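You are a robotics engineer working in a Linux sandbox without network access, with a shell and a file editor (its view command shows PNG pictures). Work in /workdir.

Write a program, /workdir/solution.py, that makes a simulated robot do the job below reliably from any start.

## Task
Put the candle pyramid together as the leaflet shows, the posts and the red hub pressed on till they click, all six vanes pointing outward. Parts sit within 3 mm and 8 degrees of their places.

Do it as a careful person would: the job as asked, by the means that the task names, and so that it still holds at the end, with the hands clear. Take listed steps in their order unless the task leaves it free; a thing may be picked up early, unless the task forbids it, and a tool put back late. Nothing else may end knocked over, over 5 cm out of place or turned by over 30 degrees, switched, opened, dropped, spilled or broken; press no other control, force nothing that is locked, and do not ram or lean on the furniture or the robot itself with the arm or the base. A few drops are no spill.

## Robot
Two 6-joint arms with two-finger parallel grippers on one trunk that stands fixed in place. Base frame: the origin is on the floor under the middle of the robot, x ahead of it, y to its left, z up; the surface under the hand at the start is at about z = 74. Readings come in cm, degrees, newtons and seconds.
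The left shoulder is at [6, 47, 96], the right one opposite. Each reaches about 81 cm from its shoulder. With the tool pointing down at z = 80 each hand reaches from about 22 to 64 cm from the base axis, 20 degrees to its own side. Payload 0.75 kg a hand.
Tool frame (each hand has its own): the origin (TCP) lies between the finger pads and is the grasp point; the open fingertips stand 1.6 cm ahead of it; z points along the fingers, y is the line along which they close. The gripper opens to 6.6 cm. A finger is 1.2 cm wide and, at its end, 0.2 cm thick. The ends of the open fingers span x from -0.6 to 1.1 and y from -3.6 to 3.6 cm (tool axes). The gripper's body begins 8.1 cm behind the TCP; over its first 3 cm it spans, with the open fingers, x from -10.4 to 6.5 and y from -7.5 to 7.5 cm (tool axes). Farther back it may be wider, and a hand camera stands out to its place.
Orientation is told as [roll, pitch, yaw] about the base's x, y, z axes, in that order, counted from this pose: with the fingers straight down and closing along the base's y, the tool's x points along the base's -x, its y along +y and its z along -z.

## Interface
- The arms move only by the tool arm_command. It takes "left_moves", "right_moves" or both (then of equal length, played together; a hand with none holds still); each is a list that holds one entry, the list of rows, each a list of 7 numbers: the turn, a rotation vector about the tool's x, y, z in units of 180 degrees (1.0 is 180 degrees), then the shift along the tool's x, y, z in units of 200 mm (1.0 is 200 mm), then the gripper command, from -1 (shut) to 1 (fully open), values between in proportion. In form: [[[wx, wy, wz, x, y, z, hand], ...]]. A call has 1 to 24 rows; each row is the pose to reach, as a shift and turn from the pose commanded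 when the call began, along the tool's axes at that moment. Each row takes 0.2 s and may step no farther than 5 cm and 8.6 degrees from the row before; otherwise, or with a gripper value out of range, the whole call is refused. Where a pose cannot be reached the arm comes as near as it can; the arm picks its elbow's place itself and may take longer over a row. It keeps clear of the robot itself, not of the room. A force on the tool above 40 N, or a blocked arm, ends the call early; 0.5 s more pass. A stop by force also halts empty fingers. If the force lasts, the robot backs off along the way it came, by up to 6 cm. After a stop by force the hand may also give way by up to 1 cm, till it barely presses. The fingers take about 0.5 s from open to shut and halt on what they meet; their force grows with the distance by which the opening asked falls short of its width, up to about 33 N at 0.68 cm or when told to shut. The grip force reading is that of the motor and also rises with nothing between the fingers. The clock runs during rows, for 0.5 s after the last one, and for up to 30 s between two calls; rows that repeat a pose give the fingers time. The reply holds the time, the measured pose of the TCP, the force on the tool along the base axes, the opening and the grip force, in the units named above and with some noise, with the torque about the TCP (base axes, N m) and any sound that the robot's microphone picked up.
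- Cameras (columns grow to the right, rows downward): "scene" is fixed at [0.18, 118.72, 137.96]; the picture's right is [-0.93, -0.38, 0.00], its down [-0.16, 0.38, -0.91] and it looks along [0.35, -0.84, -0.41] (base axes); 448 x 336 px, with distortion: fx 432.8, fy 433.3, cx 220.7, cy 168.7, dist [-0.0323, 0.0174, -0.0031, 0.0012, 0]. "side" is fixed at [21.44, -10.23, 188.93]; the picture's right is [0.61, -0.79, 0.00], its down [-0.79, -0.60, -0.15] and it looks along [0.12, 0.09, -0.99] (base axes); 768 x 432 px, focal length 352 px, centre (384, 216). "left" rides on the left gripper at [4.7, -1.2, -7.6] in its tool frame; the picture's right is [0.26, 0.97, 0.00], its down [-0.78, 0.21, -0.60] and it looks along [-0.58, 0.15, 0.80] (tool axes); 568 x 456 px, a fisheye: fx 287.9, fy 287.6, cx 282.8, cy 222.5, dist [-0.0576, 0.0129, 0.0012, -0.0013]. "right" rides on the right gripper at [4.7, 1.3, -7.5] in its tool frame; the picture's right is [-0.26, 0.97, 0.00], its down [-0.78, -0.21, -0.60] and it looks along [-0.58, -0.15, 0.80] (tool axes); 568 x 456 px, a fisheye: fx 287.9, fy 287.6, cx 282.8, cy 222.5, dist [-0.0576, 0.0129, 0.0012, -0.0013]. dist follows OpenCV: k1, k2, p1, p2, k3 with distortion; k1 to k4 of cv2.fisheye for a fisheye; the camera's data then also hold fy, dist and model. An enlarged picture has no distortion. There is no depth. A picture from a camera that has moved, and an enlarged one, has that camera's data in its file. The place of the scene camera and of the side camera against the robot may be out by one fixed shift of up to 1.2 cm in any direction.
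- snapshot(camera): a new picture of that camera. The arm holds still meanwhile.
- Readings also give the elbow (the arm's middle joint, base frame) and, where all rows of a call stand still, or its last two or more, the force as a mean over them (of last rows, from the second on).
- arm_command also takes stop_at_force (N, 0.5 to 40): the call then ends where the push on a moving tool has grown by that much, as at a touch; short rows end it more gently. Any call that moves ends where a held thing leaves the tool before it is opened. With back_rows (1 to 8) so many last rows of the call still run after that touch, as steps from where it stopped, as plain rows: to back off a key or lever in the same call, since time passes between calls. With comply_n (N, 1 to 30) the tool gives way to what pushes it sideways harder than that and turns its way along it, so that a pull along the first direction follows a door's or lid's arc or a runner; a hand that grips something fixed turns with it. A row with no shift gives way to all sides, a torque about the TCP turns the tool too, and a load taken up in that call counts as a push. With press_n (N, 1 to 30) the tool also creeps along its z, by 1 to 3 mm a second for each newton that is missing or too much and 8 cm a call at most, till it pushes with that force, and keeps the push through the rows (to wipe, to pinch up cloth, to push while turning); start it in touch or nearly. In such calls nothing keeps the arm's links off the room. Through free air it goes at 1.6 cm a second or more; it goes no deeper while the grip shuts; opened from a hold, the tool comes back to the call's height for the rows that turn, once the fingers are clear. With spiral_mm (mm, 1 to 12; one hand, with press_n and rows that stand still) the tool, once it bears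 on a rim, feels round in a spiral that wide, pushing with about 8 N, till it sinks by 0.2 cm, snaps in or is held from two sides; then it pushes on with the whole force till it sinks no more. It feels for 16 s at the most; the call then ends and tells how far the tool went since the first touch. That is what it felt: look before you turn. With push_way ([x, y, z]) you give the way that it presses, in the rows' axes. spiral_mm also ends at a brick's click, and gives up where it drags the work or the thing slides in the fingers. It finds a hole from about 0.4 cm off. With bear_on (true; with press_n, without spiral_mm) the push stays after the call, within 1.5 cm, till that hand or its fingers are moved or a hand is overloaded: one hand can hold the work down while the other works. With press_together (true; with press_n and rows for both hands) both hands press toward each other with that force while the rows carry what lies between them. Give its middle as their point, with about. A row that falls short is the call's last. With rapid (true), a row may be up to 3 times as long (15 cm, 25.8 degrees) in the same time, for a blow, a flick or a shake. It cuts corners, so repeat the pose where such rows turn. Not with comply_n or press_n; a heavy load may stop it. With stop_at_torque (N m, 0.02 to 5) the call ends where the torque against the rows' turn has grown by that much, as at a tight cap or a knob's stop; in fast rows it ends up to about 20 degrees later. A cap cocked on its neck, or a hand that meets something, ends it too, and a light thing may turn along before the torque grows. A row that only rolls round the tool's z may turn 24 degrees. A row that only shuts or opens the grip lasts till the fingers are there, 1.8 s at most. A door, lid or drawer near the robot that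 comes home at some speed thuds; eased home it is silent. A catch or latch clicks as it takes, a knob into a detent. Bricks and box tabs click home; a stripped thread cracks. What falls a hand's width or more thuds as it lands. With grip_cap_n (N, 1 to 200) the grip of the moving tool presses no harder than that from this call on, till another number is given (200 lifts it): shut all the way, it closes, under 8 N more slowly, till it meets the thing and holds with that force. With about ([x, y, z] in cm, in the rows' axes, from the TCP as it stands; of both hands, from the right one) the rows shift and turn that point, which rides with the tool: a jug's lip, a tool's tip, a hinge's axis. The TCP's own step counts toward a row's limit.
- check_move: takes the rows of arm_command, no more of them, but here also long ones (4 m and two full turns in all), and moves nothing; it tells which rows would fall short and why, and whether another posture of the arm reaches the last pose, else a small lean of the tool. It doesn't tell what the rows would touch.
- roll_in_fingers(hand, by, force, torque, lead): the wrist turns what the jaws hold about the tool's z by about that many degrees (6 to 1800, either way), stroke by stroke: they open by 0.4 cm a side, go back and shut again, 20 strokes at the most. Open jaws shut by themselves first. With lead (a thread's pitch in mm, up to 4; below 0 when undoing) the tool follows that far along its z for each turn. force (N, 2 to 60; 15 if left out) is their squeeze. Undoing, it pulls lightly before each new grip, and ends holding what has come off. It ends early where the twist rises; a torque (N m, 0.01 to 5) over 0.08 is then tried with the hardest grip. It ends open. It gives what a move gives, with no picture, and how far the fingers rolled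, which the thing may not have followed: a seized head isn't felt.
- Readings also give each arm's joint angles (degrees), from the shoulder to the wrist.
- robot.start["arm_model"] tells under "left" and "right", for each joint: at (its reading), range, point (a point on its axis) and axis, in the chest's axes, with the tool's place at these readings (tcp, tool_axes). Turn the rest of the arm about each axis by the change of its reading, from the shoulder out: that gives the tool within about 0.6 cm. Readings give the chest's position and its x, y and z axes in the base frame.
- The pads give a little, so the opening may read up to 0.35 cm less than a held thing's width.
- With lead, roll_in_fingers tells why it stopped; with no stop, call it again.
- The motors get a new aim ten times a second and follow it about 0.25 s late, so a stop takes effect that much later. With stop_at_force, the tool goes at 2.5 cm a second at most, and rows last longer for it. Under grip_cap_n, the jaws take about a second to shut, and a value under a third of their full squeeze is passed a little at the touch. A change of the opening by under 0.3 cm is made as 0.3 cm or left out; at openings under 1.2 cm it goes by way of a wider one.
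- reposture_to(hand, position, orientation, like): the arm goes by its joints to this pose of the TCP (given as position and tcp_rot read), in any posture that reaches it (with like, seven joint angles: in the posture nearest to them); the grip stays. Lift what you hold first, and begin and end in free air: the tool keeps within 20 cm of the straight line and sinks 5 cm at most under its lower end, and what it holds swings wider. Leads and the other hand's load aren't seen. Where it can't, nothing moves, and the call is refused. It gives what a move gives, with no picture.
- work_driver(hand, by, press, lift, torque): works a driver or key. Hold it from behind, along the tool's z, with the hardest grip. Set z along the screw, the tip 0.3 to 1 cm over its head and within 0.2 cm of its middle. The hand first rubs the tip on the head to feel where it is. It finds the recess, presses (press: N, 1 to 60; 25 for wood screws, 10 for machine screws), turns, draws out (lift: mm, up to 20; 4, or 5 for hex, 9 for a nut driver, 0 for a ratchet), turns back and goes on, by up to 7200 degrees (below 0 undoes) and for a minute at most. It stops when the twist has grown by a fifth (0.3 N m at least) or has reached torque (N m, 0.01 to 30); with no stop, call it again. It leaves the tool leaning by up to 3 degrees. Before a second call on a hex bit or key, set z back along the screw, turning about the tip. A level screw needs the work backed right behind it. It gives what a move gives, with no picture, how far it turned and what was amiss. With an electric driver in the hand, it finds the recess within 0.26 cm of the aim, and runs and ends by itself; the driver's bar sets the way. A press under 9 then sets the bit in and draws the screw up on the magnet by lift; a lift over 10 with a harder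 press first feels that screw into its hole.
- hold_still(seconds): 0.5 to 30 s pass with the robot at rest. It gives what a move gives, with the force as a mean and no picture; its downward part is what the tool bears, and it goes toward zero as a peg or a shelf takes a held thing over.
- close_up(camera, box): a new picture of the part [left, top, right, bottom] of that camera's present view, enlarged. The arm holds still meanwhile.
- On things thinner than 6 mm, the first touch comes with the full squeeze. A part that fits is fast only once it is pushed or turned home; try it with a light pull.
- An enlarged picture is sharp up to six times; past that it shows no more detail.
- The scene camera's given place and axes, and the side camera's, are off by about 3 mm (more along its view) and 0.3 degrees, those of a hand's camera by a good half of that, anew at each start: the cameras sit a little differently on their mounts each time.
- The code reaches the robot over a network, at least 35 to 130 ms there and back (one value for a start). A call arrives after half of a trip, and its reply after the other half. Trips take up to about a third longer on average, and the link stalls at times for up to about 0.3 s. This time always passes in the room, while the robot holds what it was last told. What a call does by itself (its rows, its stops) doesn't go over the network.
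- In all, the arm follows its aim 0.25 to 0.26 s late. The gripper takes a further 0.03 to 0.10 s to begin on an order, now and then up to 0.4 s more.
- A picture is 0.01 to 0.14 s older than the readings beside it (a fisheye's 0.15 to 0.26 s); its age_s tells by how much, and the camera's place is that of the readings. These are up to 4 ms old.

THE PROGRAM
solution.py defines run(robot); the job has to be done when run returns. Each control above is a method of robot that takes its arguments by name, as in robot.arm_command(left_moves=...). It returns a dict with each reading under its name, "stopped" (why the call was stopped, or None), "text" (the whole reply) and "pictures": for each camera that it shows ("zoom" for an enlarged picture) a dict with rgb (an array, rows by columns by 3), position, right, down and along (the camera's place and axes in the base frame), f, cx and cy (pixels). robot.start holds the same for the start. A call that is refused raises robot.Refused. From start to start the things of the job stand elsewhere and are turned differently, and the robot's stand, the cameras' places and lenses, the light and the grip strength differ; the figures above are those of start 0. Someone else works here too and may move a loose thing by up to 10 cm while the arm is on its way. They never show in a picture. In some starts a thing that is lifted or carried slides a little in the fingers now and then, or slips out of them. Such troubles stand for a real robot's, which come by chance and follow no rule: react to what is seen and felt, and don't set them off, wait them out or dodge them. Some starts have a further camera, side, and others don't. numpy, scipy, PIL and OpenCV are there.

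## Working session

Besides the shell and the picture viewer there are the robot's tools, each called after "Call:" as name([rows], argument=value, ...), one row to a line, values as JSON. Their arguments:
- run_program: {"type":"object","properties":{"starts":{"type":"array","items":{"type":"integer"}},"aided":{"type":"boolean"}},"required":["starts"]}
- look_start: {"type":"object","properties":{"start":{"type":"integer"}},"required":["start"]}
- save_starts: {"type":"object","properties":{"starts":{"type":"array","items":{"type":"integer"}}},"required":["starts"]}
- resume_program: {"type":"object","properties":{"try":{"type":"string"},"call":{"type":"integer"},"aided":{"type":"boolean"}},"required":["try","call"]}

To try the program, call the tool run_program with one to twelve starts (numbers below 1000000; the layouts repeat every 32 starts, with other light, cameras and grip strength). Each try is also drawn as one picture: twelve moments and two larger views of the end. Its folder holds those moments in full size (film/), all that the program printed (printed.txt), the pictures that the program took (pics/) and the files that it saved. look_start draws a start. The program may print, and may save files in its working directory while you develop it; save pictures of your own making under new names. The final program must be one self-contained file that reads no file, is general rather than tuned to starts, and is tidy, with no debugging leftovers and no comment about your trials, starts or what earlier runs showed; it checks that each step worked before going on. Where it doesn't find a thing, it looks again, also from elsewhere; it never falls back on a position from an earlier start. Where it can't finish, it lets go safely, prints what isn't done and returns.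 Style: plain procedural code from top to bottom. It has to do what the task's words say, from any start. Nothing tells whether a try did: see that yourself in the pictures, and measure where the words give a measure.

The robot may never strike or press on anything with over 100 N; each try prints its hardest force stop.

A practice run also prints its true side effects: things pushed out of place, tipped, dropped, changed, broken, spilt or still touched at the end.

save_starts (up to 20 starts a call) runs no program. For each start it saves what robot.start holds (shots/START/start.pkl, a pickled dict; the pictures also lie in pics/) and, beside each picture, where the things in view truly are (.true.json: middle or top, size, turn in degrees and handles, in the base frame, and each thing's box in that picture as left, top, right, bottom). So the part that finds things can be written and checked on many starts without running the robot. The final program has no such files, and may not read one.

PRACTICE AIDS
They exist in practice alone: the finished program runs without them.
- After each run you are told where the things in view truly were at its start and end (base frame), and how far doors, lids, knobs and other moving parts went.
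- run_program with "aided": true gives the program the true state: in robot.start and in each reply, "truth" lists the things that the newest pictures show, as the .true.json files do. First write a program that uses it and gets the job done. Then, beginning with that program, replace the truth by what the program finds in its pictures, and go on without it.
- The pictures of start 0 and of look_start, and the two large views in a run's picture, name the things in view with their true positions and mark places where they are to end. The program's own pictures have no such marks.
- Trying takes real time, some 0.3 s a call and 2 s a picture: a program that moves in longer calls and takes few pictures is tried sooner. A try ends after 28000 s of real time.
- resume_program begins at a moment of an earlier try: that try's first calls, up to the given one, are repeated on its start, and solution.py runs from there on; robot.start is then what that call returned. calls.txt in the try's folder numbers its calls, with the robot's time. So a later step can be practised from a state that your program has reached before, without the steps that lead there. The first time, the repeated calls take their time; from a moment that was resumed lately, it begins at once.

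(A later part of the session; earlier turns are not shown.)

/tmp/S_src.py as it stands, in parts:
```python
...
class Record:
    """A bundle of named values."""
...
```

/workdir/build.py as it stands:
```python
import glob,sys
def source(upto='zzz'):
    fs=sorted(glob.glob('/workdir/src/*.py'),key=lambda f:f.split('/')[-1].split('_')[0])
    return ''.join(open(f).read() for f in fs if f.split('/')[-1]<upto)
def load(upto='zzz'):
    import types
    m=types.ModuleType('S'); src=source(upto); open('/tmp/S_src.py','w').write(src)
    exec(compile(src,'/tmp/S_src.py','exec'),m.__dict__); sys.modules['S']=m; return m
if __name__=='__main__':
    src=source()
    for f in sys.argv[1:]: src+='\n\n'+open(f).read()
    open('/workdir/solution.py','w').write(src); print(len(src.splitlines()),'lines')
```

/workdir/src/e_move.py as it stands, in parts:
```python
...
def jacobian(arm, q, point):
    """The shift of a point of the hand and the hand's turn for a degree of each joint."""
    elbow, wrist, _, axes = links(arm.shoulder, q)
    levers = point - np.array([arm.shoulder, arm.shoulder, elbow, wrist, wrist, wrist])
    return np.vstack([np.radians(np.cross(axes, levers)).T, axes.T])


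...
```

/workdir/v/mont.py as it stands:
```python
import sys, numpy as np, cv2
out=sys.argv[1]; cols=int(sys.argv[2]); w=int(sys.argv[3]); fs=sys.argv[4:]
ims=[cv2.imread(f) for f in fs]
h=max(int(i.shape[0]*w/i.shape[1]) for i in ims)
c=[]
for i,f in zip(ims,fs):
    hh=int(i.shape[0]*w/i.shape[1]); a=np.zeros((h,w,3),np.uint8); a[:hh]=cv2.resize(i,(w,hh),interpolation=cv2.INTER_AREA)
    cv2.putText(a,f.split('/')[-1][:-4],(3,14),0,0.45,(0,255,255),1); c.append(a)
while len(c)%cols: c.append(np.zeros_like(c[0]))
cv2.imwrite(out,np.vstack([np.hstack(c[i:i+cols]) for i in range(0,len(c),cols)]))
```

```bash
cd /workdir && grep  ' pre\| at \|heard' runs/022_start0/printed.txt | cut -c1-200 | sed -n '8,75p'; ls runs/022_start0/*.jpg | xargs -n1 basename | tr '\n' ' '
```

```text
[31 46s] at [ 0.02 -0.06  0.03] [ 0.02 -0.06  0.03]
[44 64s] press 0.2 None [-0.12 -0.   -0.15] [4.05, -8.53, -2.35]
[45 64s] pressed parent 0.85 [ 1.46 -1.32 -4.81] [ 0.01 -0.04  0.07] | part 0.48 [-0.09 -0.4   0.08] [ 0.05 -0.03 -0.01] | REL [ 0.12  0.09 -0.09] [-1.54  0.3   4.61] open 1.61
[51 78s] pre 0.51 [-0.38  0.08 -0.11]
[53 80s] pre2 0.48 [-0.01 -0.02 -0.08]
[54 82s] at [-0.01 -0.06 -0.03] [-0.01 -0.06 -0.03]
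[67 100s] press 0.2 None [-0.1   0.18 -0.54] [-0.89, 0.16, 1.93]
[68 100s] pressed parent 0.69 [-0.21 -0.09  0.13] [-0.01 -0.02 -0.01] | part 0.01 [-0.04  0.13  0.03] [-0.01  0.   -0.  ] | REL [-0.08  0.15 -0.48] [ 0.49  0.21 -0.33] open 0.0
[74 112s] pre 0.53 [-0.28  0.08 -0.04]
[76 114s] pre2 0.52 [ 0.02  0.03 -0.16]
[77 116s] at [ 0.   -0.01 -0.15] [ 0.   -0.01 -0.15]
[93 136s] press 0.2 None [ 0.23  0.09 -0.05] [-5.79, 8.02, 4.91]
[94 136s] pressed parent 0.70 [-0.03 -0.07 -0.  ] [ 0.02 -0.04  0.02] | part 0.31 [-0.08 -0.18  0.05] [ 0.   -0.02 -0.01] | REL [ 0.19  0.07 -0.01] [-0.12 -0.33  0.06] open 1.52
[99 148s] pre 0.58 [ 0.03 -0.14 -0.17]
[101 150s] pre2 0.52 [-0.02  0.03  0.08]
[102 152s] at [-0.04  0.02  0.04] [-0.04  0.02  0.04]
[116 173s] press 0.3 None [ 0.3  -0.19  0.13] [2.0, -2.33, 6.71]
[117 173s] pressed parent 0.67 [-0.05  0.27  0.01] [ 0.05 -0.04  0.03] | part 0.59 [-0.56 -1.41  0.29] [-0.08 -0.03 -0.06] | REL [ 0.55 -0.19  0.23] [-0.07 -2.03 -0.01] open 1.33
[118 175s] press 0.8 None [ 0.67 -0.31  0.2 ] [0.94, -1.3, 9.8]
[119 175s] pressed parent 0.64 [ 0.    0.24 -0.1 ] [ 0.01 -0.01  0.  ] | part 0.59 [-0.32  0.52  0.16] [ 0.03 -0.01  0.02] | REL [ 0.59 -0.2   0.21] [-0.51 -0.84 -0.14] open 1.33
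[120 177s] press 1.3 None [ 0.85 -0.5   0.13] [3.42, -3.06, 11.64]
[121 177s] pressed parent 0.64 [ 0.    0.29 -0.01] [ 0.05 -0.02  0.04] | part 0.56 [-0.81  2.08  0.43] [-0.09 -0.   -0.01] | REL [ 0.6  -0.22  0.17] [ 0.24  0.06 -0.17] open 1.33
   [122] arm_command STOP=None ['heard: snap']
[122 179s] press 1.8 None [ 1.15 -0.57  0.09] [2.44, -0.87, 14.89]
[123 179s] pressed parent 0.64 [0.1  0.13 0.07] [ 0.05 -0.03  0.05] | part 0.52 [-0.59  4.12  0.33] [-0.14  0.    0.08] | REL [ 0.65 -0.21  0.11] [ 0.72  1.9  -0.57] open 1.36
[124 182s] press 2.4 None [ 1.3  -0.69  0.07] [-0.57, 2.64, 18.44]
[125 182s] pressed parent 0.60 [ 0.43  0.09 -0.11] [ 0.04 -0.04  0.04] | part 0.55 [-0.67  5.34  0.43] [-0.19  0.02  0.14] | REL [ 0.73 -0.25  0.11] [ 0.75  2.71 -0.54] open 1.36
[134 205s] pre 0.65 [-0.35  0.16 -0.12]
[136 207s] pre2 0.63 [-0.05  0.01  0.06]
[137 208s] at [ 0.1  -0.02 -0.09] [ 0.1  -0.02 -0.09]
[155 234s] press 0.3 None [ 0.17 -0.39  0.28] [1.72, -1.65, 5.88]
[156 234s] pressed parent 0.81 [ 0.03 -0.36  0.26] [ 0.01  0.04 -0.03] | part 0.56 [ 0.34  3.1  -0.59] [-0.03  0.05  0.01] | REL [0.01 0.14 0.33] [ 2.37  0.94 -0.  ] open 1.15
[157 235s] press 0.8 None [ 0.28 -0.52  0.31] [1.46, -0.46, 7.48]
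[158 235s] pressed parent 0.82 [ 0.05 -0.36  0.37] [-0.    0.04 -0.02] | part 0.51 [ 0.44  3.71 -0.86] [0.01 0.01 0.11] | REL [0.05 0.03 0.27] [2.38 1.24 0.16] open 1.12
[159 238s] press 1.3 None [ 0.21 -0.75  0.25] [-0.35, -0.69, 10.16]
[160 238s] pressed parent 0.83 [ 0.2  -0.24  0.24] [ 0.01 -0.01 -0.05] | part 0.61 [ 0.08  3.47 -0.14] [ 0.18 -0.03  0.08] | REL [ 0.06 -0.05  0.11] [ 1.83  0.15 -0.11] open 1.12
[161 240s] press 1.8 None [ 0.19 -0.86  0.03] [-3.11, 1.42, 12.43]
[162 240s] pressed parent 0.82 [ 0.17 -0.24  0.33] [ 0.02 -0.02 -0.03] | part 0.64 [ 0.06  4.18 -0.07] [-0.04  0.01  0.1 ] | REL [ 0.07 -0.12  0.06] [ 2.34  0.33 -0.19] open 1.12
   [163] arm_command STOP=None ['heard: snap']
[163 243s] press 2.4 None [ 0.16 -1.13 -0.09] [-2.51, 1.24, 15.3]
[164 243s] pressed parent 0.86 [ 0.13  0.3  -0.53] [ 0.15 -0.1  -0.02] | part 0.56 [-0.12  5.87  0.7 ] [ 0.06 -0.03  0.25] | REL [-0.   -0.01 -0.13] [ 3.18 -0.91  0.7 ] open 1.08
[170 258s] pre 0.54 [-0.07  0.11 -0.09]
[172 259s] pre2 0.53 [ 0.03 -0.   -0.12]
[174 263s] at [0.16 0.08 0.07] [0.08 0.08 0.04]
[187 280s] press 0.3 None [ 0.32 -0.21  0.33] [0.59, -0.46, 9.56]
[188 280s] pressed parent 0.79 [-0.48  0.63  0.09] [-0.12  0.01 -0.12] | part 0.57 [-0.6   1.33  0.  ] [-0.05 -0.03 -0.03] | REL [ 0.24 -0.06  0.37] [ 0.97 -0.12 -0.55] open 1.36
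[189 282s] press 0.8 None [ 0.58 -0.35  0.33] [4.41, -4.61, 7.91]
[190 282s] pressed parent 0.74 [-0.54  0.66  0.11] [-0.11  0.01 -0.14] | part 0.56 [ 0.33  3.89 -0.03] [-0.    0.01  0.  ] | REL [ 0.04 -0.01  0.39] [ 1.47  2.13 -0.13] open 1.36
[191 285s] press 1.3 None [ 0.77 -0.52  0.29] [4.06, -3.14, 9.82]
[192 285s] pressed parent 0.74 [-0.39  0.33  0.01] [-0.08 -0.02 -0.11] | part 0.53 [-0.35  4.33  0.04] [-0.27  0.02  0.02] | REL [ 0.4  -0.15  0.33] [ 1.58  1.73 -0.09] open 1.36
[193 288s] press 1.8 None [ 1.08 -0.74  0.29] [4.29, -3.03, 11.54]
[194 288s] pressed parent 0.64 [ 0.05  0.04 -0.38] [-0.09 -0.07 -0.05] | part 0.50 [-0.43  5.45  0.08] [-0.14 -0.01  0.02] | REL [ 0.42 -0.16  0.21] [1.46 2.42 0.41] open 1.36
[195 291s] press 2.4 None [ 1.39 -0.95  0.29] [2.43, -1.24, 13.9]
[196 291s] pressed parent 0.68 [ 0.03  0.06 -0.14] [-0.05  0.03  0.01] | part 0.48 [-0.16  7.39  0.02] [-0.21  0.04  0.09] | REL [ 0.53 -0.3   0.11] [2.03 3.71 0.18] open 1.33
[202 303s] pre 0.89 [-0.42  0.28 -0.13]
[204 305s] pre2 0.86 [ 0.01 -0.   -0.03]
[207 309s] at [-0.23 -0.04 -0.07] [ 0.01 -0.07 -0.04]
[229 339s] press 0.2 None [ 0.02 -0.08  0.23] [-7.7, 8.58, 0.96]
[230 339s] pressed parent 0.73 [-0.12  0.15 -0.19] [-0.09  0.03  0.03] | part 0.74 [-0.07 -0.04 -0.03] [ 0.02 -0.01  0.03] | REL [ 0.03 -0.09  0.21] [-0.3  -0.17  0.23] open 2.08
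[236 353s] pre 0.8 [-0.08 -0.05 -0.11]
[238 355s] pre2 0.83 [ 0.   -0.    0.01]
[239 356s] at [0.1  0.08 0.07] [0.1  0.08 0.07]
[255 381s] press 0.3 None [-0.    0.13  0.16] [0.34, 0.43, 4.81]
[256 381s] pressed parent 0.00 [0. 0. 0.] [0. 0. 0.] | part 0.78 [ 0.03 -0.12 -0.03] [ 0.03  0.03 -0.01] | REL [0.03 0.13 0.19] [ 0.63 -0.1  -0.25] open 2.05
[257 383s] press 0.8 None [0.15 0.29 0.15] [1.76, 2.2, 8.26]
[258 383s] pressed parent 0.00 [0. 0. 0.] [0. 0. 0.] | part 0.79 [ 0.1  -1.88  0.02] [ 0.03 -0.03 -0.03] | REL [0.09 0.2  0.17] [-0.44  0.13 -0.4 ] open 2.05
[259 385s] press 1.3 None [0.27 0.49 0.17] [3.37, 3.97, 10.69]
[260 385s] pressed parent 0.12 [0.05 0.   0.  ] [ 0.    0.17 -0.01] | part 0.80 [ 0.07 -3.19  0.14] [ 0.06  0.   -0.  ] | REL [0.28 0.22 0.18] [-1.16  0.43 -0.57] open 2.05
d001_pre.jpg d002_held.jpg d003_high.jpg d004_hover.jpg d005_in.jpg d006_pressed.jpg d007_after.jpg d008_pre.jpg d009_held.jpg d010_high.jpg d011_hover.jpg d012_in.jpg d013_pressed.jpg d014_after.jpg d015_pre.jpg d016_held.jpg d017_high.jpg d018_hover.jpg d019_in.jpg d020_pressed.jpg d021_after.jpg d022_pre.jpg d023_held.jpg d024_high.jpg d025_hover.jpg d026_in.jpg d027_pressed.jpg d028_after.jpg d029_pre.jpg d030_held.jpg d031_high.jpg d032_hover.jpg d033_in.jpg d034_pressed.jpg d035_pressed.jpg d036_pressed.jpg d037_pressed.jpg d038_pressed.jpg d039_after.jpg d040_pre.jpg d041_held.jpg d042_high.jpg d043_hover.jpg d044_in.jpg d045_pressed.jpg d046_pressed.jpg d047_pressed.jpg d048_pressed.jpg d049_pressed.jpg d050_after.jpg d051_pre.jpg d052_held.jpg d053_high.jpg d054_hover.jpg d055_in.jpg d056_pressed.jpg d057_pressed.jpg d058_pressed.jpg d059_pressed.jpg d060_pressed.jpg d061_after.jpg d062_pre.jpg d063_held.jpg d064_high.jpg d065_hover.jpg d066_hover.jpg d067_in.jpg d068_pressed.jpg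 d069_after.jpg d070_pre.jpg d071_held.jpg d072_high.jpg d073_hover.jpg d074_in.jpg d075_pressed.jpg d076_pressed.jpg d077_pressed.jpg d078_pressed.jpg d079_pressed.jpg d080_after.jpg 
```

View /workdir/runs/022_start0/film.png

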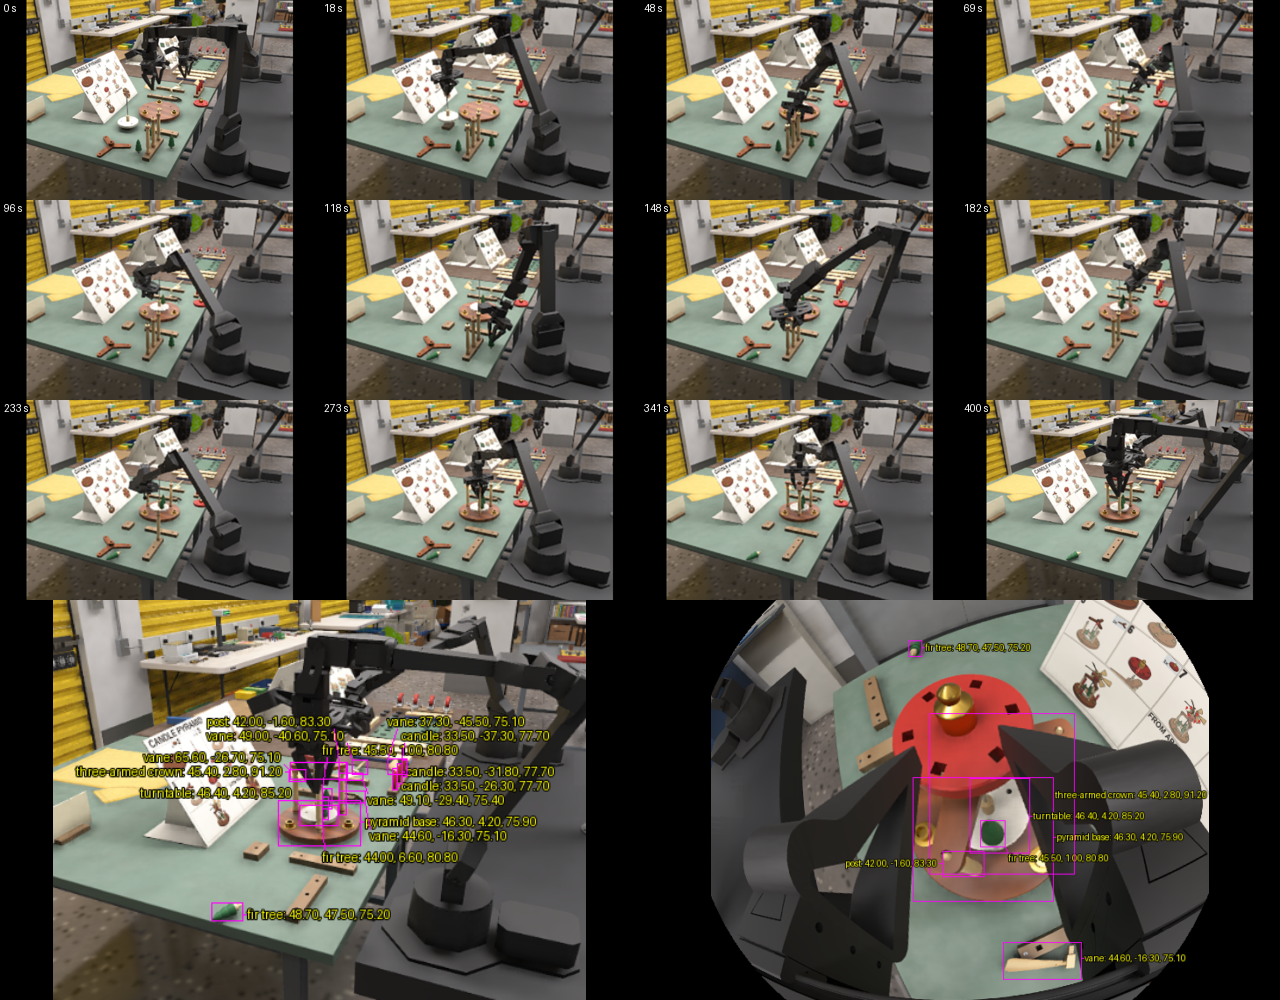

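```bash
cd /workdir && cat > v/t2.py <<'E'
from devv import *
from scipy.optimize import least_squares
sh,log=pickle.load(open('runs/018_start0/scan.pkl','rb'))
arm=Record(shoulder=sh)
Js=[np.degrees(jacobian(arm,l[2],l[4][:3,3]))*np.r_[[0.01]*3,[np.pi/180]*3][:,None] for l in log]
lag=np.array([l[1]-(l[3]+l[2])/2 for l in log]); lag-=lag.mean(0)
FM=np.array([np.r_[l[5],l[6]] for l in log])
tau=np.array([J.T@w for J,w in zip(Js,FM)])
X=np.c_[lag,np.ones(len(lag))]; c=np.linalg.lstsq(X,tau,rcond=None)[0]; print(c.T, (tau-X@c).std(0), tau.std(0), lag.std(0))
print(np.corrcoef(FM.T))
E
./py v/t2.py
```

```text
[[-0.6   0.08 -0.04 -0.41 -0.11  0.14 -0.  ]
 [ 0.63 -1.12 -2.22  0.05 -1.54 -0.01  0.12]
 [ 1.34 -0.39 -4.14  0.54 -3.57  0.07  0.59]
 [-0.22 -0.07  0.04 -0.16  0.05 -0.06 -0.03]
 [ 0.78  0.34 -2.22  0.41 -2.1   0.04  0.43]
 [-0.1  -0.12 -0.01 -0.16  0.   -0.12 -0.02]] [0.1  0.28 0.65 0.04 0.39 0.03] [0.15 0.41 1.01 0.04 0.63 0.04] [0.12 0.16 0.25 0.13 0.26 0.24]
[[ 1.   -0.99  0.89  0.56  0.28 -0.26]
 [-0.99  1.   -0.88 -0.58 -0.21  0.24]
 [ 0.89 -0.88  1.    0.67  0.49 -0.1 ]
 [ 0.56 -0.58  0.67  1.    0.48 -0.16]
 [ 0.28 -0.21  0.49  0.48  1.    0.12]
 [-0.26  0.24 -0.1  -0.16  0.12  1.  ]]
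```

```bash
cd /workdir && sed -n '52,58p' runs/022_start0/calls.txt | cut -c1-200; ls runs/022_start0/pics | sed -n '25,36p'; python3 v/mont.py v/a.png 4 440 runs/022_start0/d0{08,09,15,16,22,23,71,73}_*.jpg
```

```text
52 80.1 s arm_command
53 80.2 s close_up
54 81.6 s arm_command
55 83.7 s arm_command
56 85.9 s arm_command
57 86.0 s close_up
58 90.0 s arm_command
034_zoom.json
034_zoom.png
036_zoom.json
036_zoom.png
041_zoom.json
041_zoom.png
044_zoom.json
044_zoom.png
046_zoom.json
046_zoom.png
052_zoom.json
052_zoom.png
```

View /workdir/v/a.png

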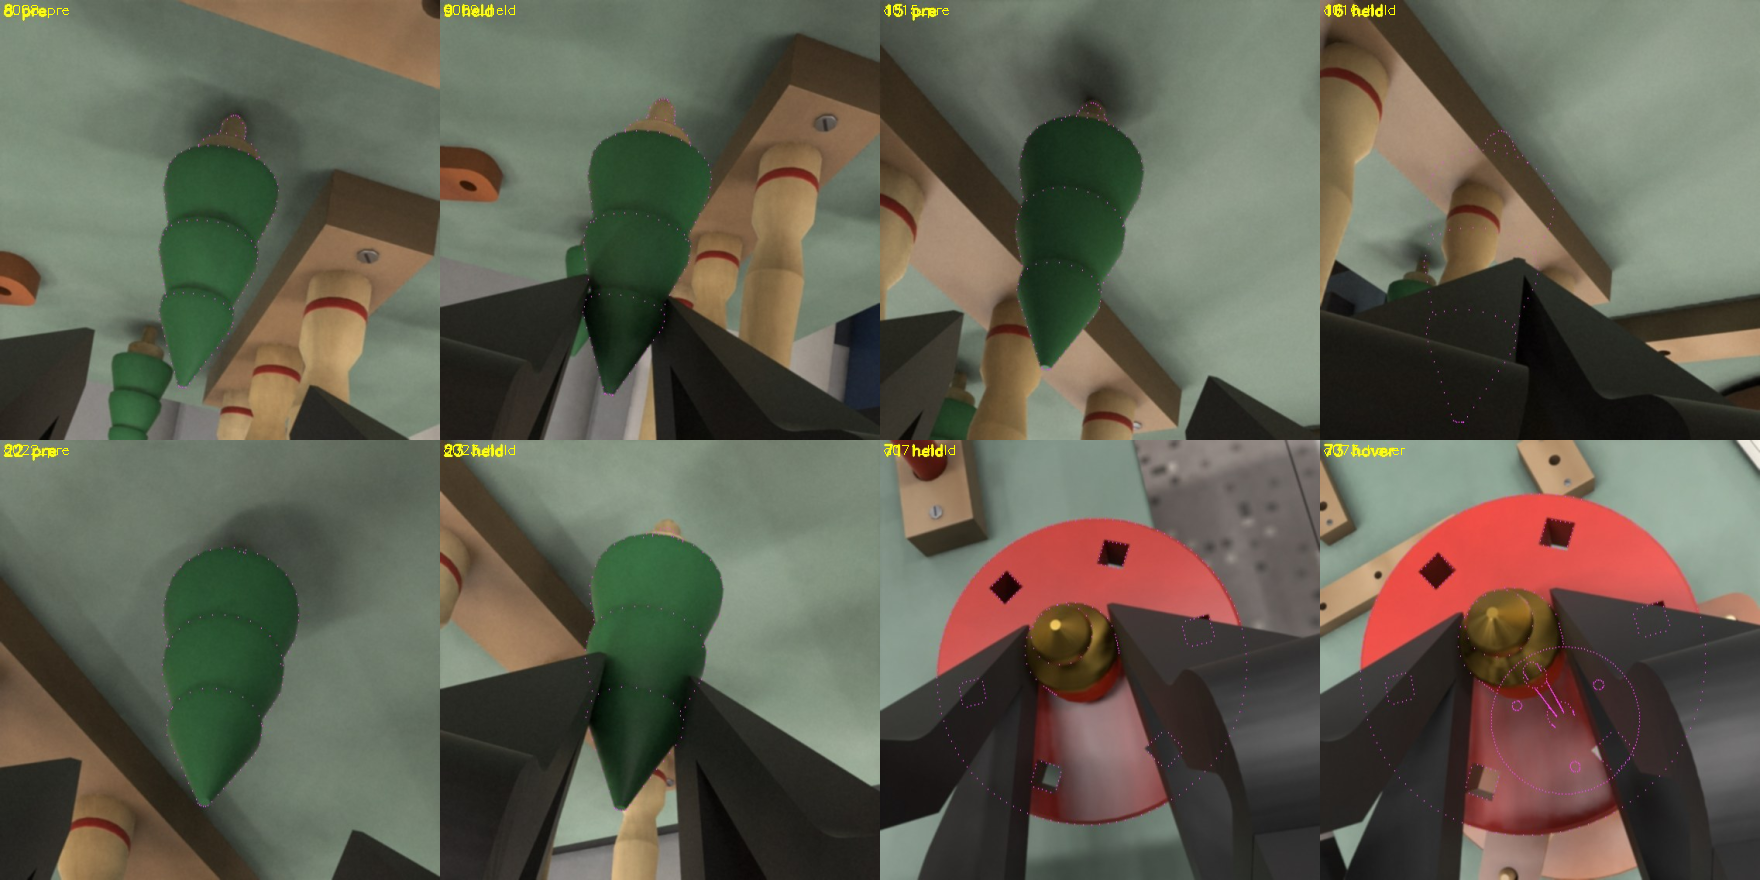

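```bash
cd /workdir && ls && wc -l src/*.py v/*.py | tail -60 && cat src/a_geom.py src/a2_paint.py
```

```text
__pycache__
build.py
dev0.py
devv.py
pics
py
runs
shots
solution.py
src
start0
v
   29 src/a2_paint.py
  149 src/a_geom.py
  148 src/b_shape.py
  150 src/c_fit.py
   88 src/d_parts.py
  236 src/e_move.py
   45 src/f_calib.py
  148 src/g_room.py
   91 src/h_plan.py
   33 src/i_see.py
   64 src/j_act.py
   29 v/cal0.py
   18 v/carve.py
    7 v/col.py
    6 v/d6.py
   43 v/dev.py
    9 v/devlog.py
    4 v/dump.py
   41 v/exp6.py
   24 v/exp7.py
   97 v/exp8.py
   24 v/fitbase.py
   23 v/fr.py
   12 v/fr2.py
    7 v/fr3.py
   18 v/kin1.py
   26 v/kin2.py
    9 v/m1.py
   10 v/mont.py
   57 v/parts.py
   11 v/run10.py
   11 v/run8.py
   24 v/run9.py
   18 v/t1.py
   10 v/t2.py
   12 v/truth.py
 1731 total
"""Puts the candle pyramid together in the order of its leaflet.

Lengths are in cm, angles in degrees, poses are 4 x 4 matrices.
"""
from functools import lru_cache

import cv2
import numpy as np
from scipy.sparse.csgraph import dijkstra
from scipy.spatial import ConvexHull
from scipy.spatial.transform import Rotation


class Record:
    """A bundle of named values."""

    def __init__(self, **values):
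        self.__dict__.update(values)


# ---------------------------------------------------------------- geometry

EX, EY, EZ = np.eye(3)
ORIGIN = np.zeros(3)
inv = np.linalg.inv
norm = np.linalg.norm


def unit(v):
    v = np.asarray(v, float)
    return v / np.maximum(norm(v, axis=-1, keepdims=True), 1e-12)


def turn(vector):
    """Rotation matrix of a rotation vector."""
    return cv2.Rodrigues(np.radians(np.asarray(vector, float)))[0]


def turn_of(R):
    return Rotation.from_matrix(R[:3, :3]).as_rotvec(degrees=True)


def frame(p=ORIGIN, R=np.eye(3)):
    T = np.eye(4)
    T[:3, :3], T[:3, 3] = R, p
    return T


def spin(vector):
    return frame(R=turn(vector))


def apply(T, points):
    return np.asarray(points, float) @ T[:3, :3].T + T[:3, 3]


def shifted(T, shift):
    return frame(T[:3, 3] + shift, T[:3, :3])


def nudged(T, twist, pivot):
    """T turned by twist[:3] about the pivot and shifted by twist[3:]."""
    R = turn(twist[:3])
    return frame(R @ (T[:3, 3] - pivot) + pivot + twist[3:], R @ T[:3, :3])


def between(A, B, share):
    R = turn(share * turn_of(B[:3, :3] @ A[:3, :3].T)) @ A[:3, :3]
    return frame(A[:3, 3] + share * (B[:3, 3] - A[:3, 3]), R)


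def angle(a, b):
    return np.degrees(np.arccos(np.clip(unit(a) @ unit(b), -1, 1)))


def align(a, b):
    """The smallest turn that takes direction a to direction b."""
    axis = np.cross(a, b)
    if norm(axis) < 1e-9:
        axis = np.cross(a, EX if abs(unit(a)[0]) < 0.9 else EY)
    return turn(unit(axis) * angle(a, b))


def polar(radius, bearing, z=0.0):
    return np.array([radius * np.cos(np.radians(bearing)), radius * np.sin(np.radians(bearing)), z])


def bearing_of(v):
    return np.degrees(np.arctan2(v[1], v[0]))


def wrap(a, period=360.0):
    return (a + period / 2) % period - period / 2


# -------------------------------------------------------------- kinematics

DOWN = np.diag([-1.0, 1.0, -1.0])
WRIST_TO_TOOL = np.array([[0.0, 0.0, 1.0], [0.0, 1.0, 0.0], [-1.0, 0.0, 0.0]])
UPPER_ARM, ELBOW_OFFSET, FOREARM, HAND_LENGTH = 30.0, 5.955, 30.0, 20.0
JOINT_LOW = np.array([-175.0, -104.0, 2.0, -175.0, -105.0, -175.0])
JOINT_HIGH = np.array([175.0, 70.0, 178.0, 175.0, 126.0, 175.0])


def tool_turn(tilt, heading, roll=0.0):
    """Tool axes with the fingers leaning from straight down toward the heading."""
    return turn(heading * EZ) @ turn(-tilt * EY) @ DOWN @ turn(roll * EZ)


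def links(shoulder, q):
    """Elbow, wrist, tool pose and joint axes; q counts as on the right arm."""
    R1 = turn(q[0] * EZ)
    R2 = R1 @ turn(q[1] * EY)
    R3 = R2 @ turn((q[2] - 90) * EY)
    R4 = R3 @ turn(q[3] * EX)
    R5 = R4 @ turn(q[4] * EY)
    R6 = R5 @ turn(q[5] * EX) @ WRIST_TO_TOOL
    elbow = shoulder + R2 @ [ELBOW_OFFSET, 0.0, UPPER_ARM]
    wrist = elbow + FOREARM * R3[:, 0]
    axes = np.array([EZ, R1[:, 1], R1[:, 1], R3[:, 0], R4[:, 1], R5[:, 0]])
    return elbow, wrist, frame(wrist + HAND_LENGTH * R6[:, 2], R6), axes


def postures(shoulder, T):
    """The joint angles, elbow up, that reach the poses T with either bend of the wrist; else nan."""
    w = T[..., :3, 3] - HAND_LENGTH * T[..., :3, 2] - shoulder
    upper, reach = np.hypot(UPPER_ARM, ELBOW_OFFSET), norm(w, axis=-1)
    reach = np.where((reach > 12) & (reach < upper + FOREARM - 0.01), reach, np.nan)
    swing, rise = np.arctan2(w[..., 1], w[..., 0]), np.arcsin(w[..., 2] / reach)
    lift = np.pi / 2 - rise - np.arctan2(ELBOW_OFFSET, UPPER_ARM)
    lift -= np.arccos((upper ** 2 + reach ** 2 - FOREARM ** 2) / (2 * upper * reach))
    dip = np.arccos((FOREARM ** 2 + reach ** 2 - upper ** 2) / (2 * FOREARM * reach)) - rise
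    along = np.stack([np.cos(dip) * np.cos(swing), np.cos(dip) * np.sin(swing), -np.sin(dip)], -1)
    across = np.stack([-np.sin(swing), np.cos(swing), 0 * swing], -1)
    M = np.stack([along, across, np.cross(along, across)], -2) @ T[..., :3, :3] @ WRIST_TO_TOOL.T
    q = np.degrees(np.stack([swing, lift, dip + np.pi / 2 - lift, np.arctan2(M[..., 1, 0], -M[..., 2, 0]),
                             np.arccos(np.clip(M[..., 0, 0], -1, 1)), np.arctan2(M[..., 0, 1], M[..., 0, 2])], -1))
    both = np.stack([q, wrap(q * [1, 1, 1, 1, -1, 1] + [0, 0, 0, 180, 0, 180])], -2)
    return np.where(np.all((both > JOINT_LOW) & (both < JOINT_HIGH), -1, keepdims=True), both, np.nan)


def easiest_postures(shoulder, T):
    """For each pose the posture that is farthest from stretch, limits and a straight wrist, and its strain."""
    q = postures(shoulder, T)
    room, bend = np.minimum(q - JOINT_LOW, JOINT_HIGH - q).min(-1), abs(q[..., 4])
    strain = (np.maximum(60 - q[..., 2], 0) / 22) ** 2 + (np.maximum(30 - bend, 0) / 13) ** 2
    strain += (np.maximum(20 - room, 0) / 10) ** 2 + (q[..., 3] / 120) ** 2 + (q[..., 5] / 220) ** 2
    strain = np.where((q[..., 2] > 21) & (bend > 11) & (room > 6), strain, np.inf)
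    return np.where(strain[..., :1] <= strain[..., 1:], q[..., 0, :], q[..., 1, :]), strain.min(-1)


# ------------------------------------------------------------------ paints
# Ranges of log(red / green), log(blue / green) and brightness.

PAINT_RANGES = {
    "wood": ((0.06, 0.30), (-0.75, -0.22), (35, 999)),
    "brown": ((0.22, 0.85), (-0.75, -0.08), (15, 999)),
    "brass": ((-0.03, 0.65), (-3.0, -0.33), (25, 999)),
    "red": ((0.62, 3.0), (-0.45, 0.25), (15, 999)),
    "green": ((-2.0, -0.42), (-1.2, -0.28), (10, 999)),
    "white": ((-0.04, 0.13), (-0.2, 0.06), (70, 999)),
    "steel": ((-0.12, 0.15), (-0.2, 0.15), (25, 999)),
    "black": ((-0.15, 0.15), (-0.2, 0.15), (-99, 85)),
    "hole": ((-9, 9), (-9, 9), (-99, 60)),
}
PAINTS = list(PAINT_RANGES)
PAINT_TABLE = np.array(list(PAINT_RANGES.values()), np.float32)


def tones(rgb):
    logs = np.log(rgb + np.float32(4))
    return np.stack([logs[..., 0] - logs[..., 1], logs[..., 2] - logs[..., 1], rgb.max(-1)], -1)


def likeness(tone, ranges):
    """How well the tones fit the ranges, from 0 to 1."""
    inside = np.minimum(tone - ranges[..., 0], ranges[..., 1] - tone) / np.float32([0.08, 0.1, 30]) + 0.5
    return np.clip(inside.min(-1), 0, 1)
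```

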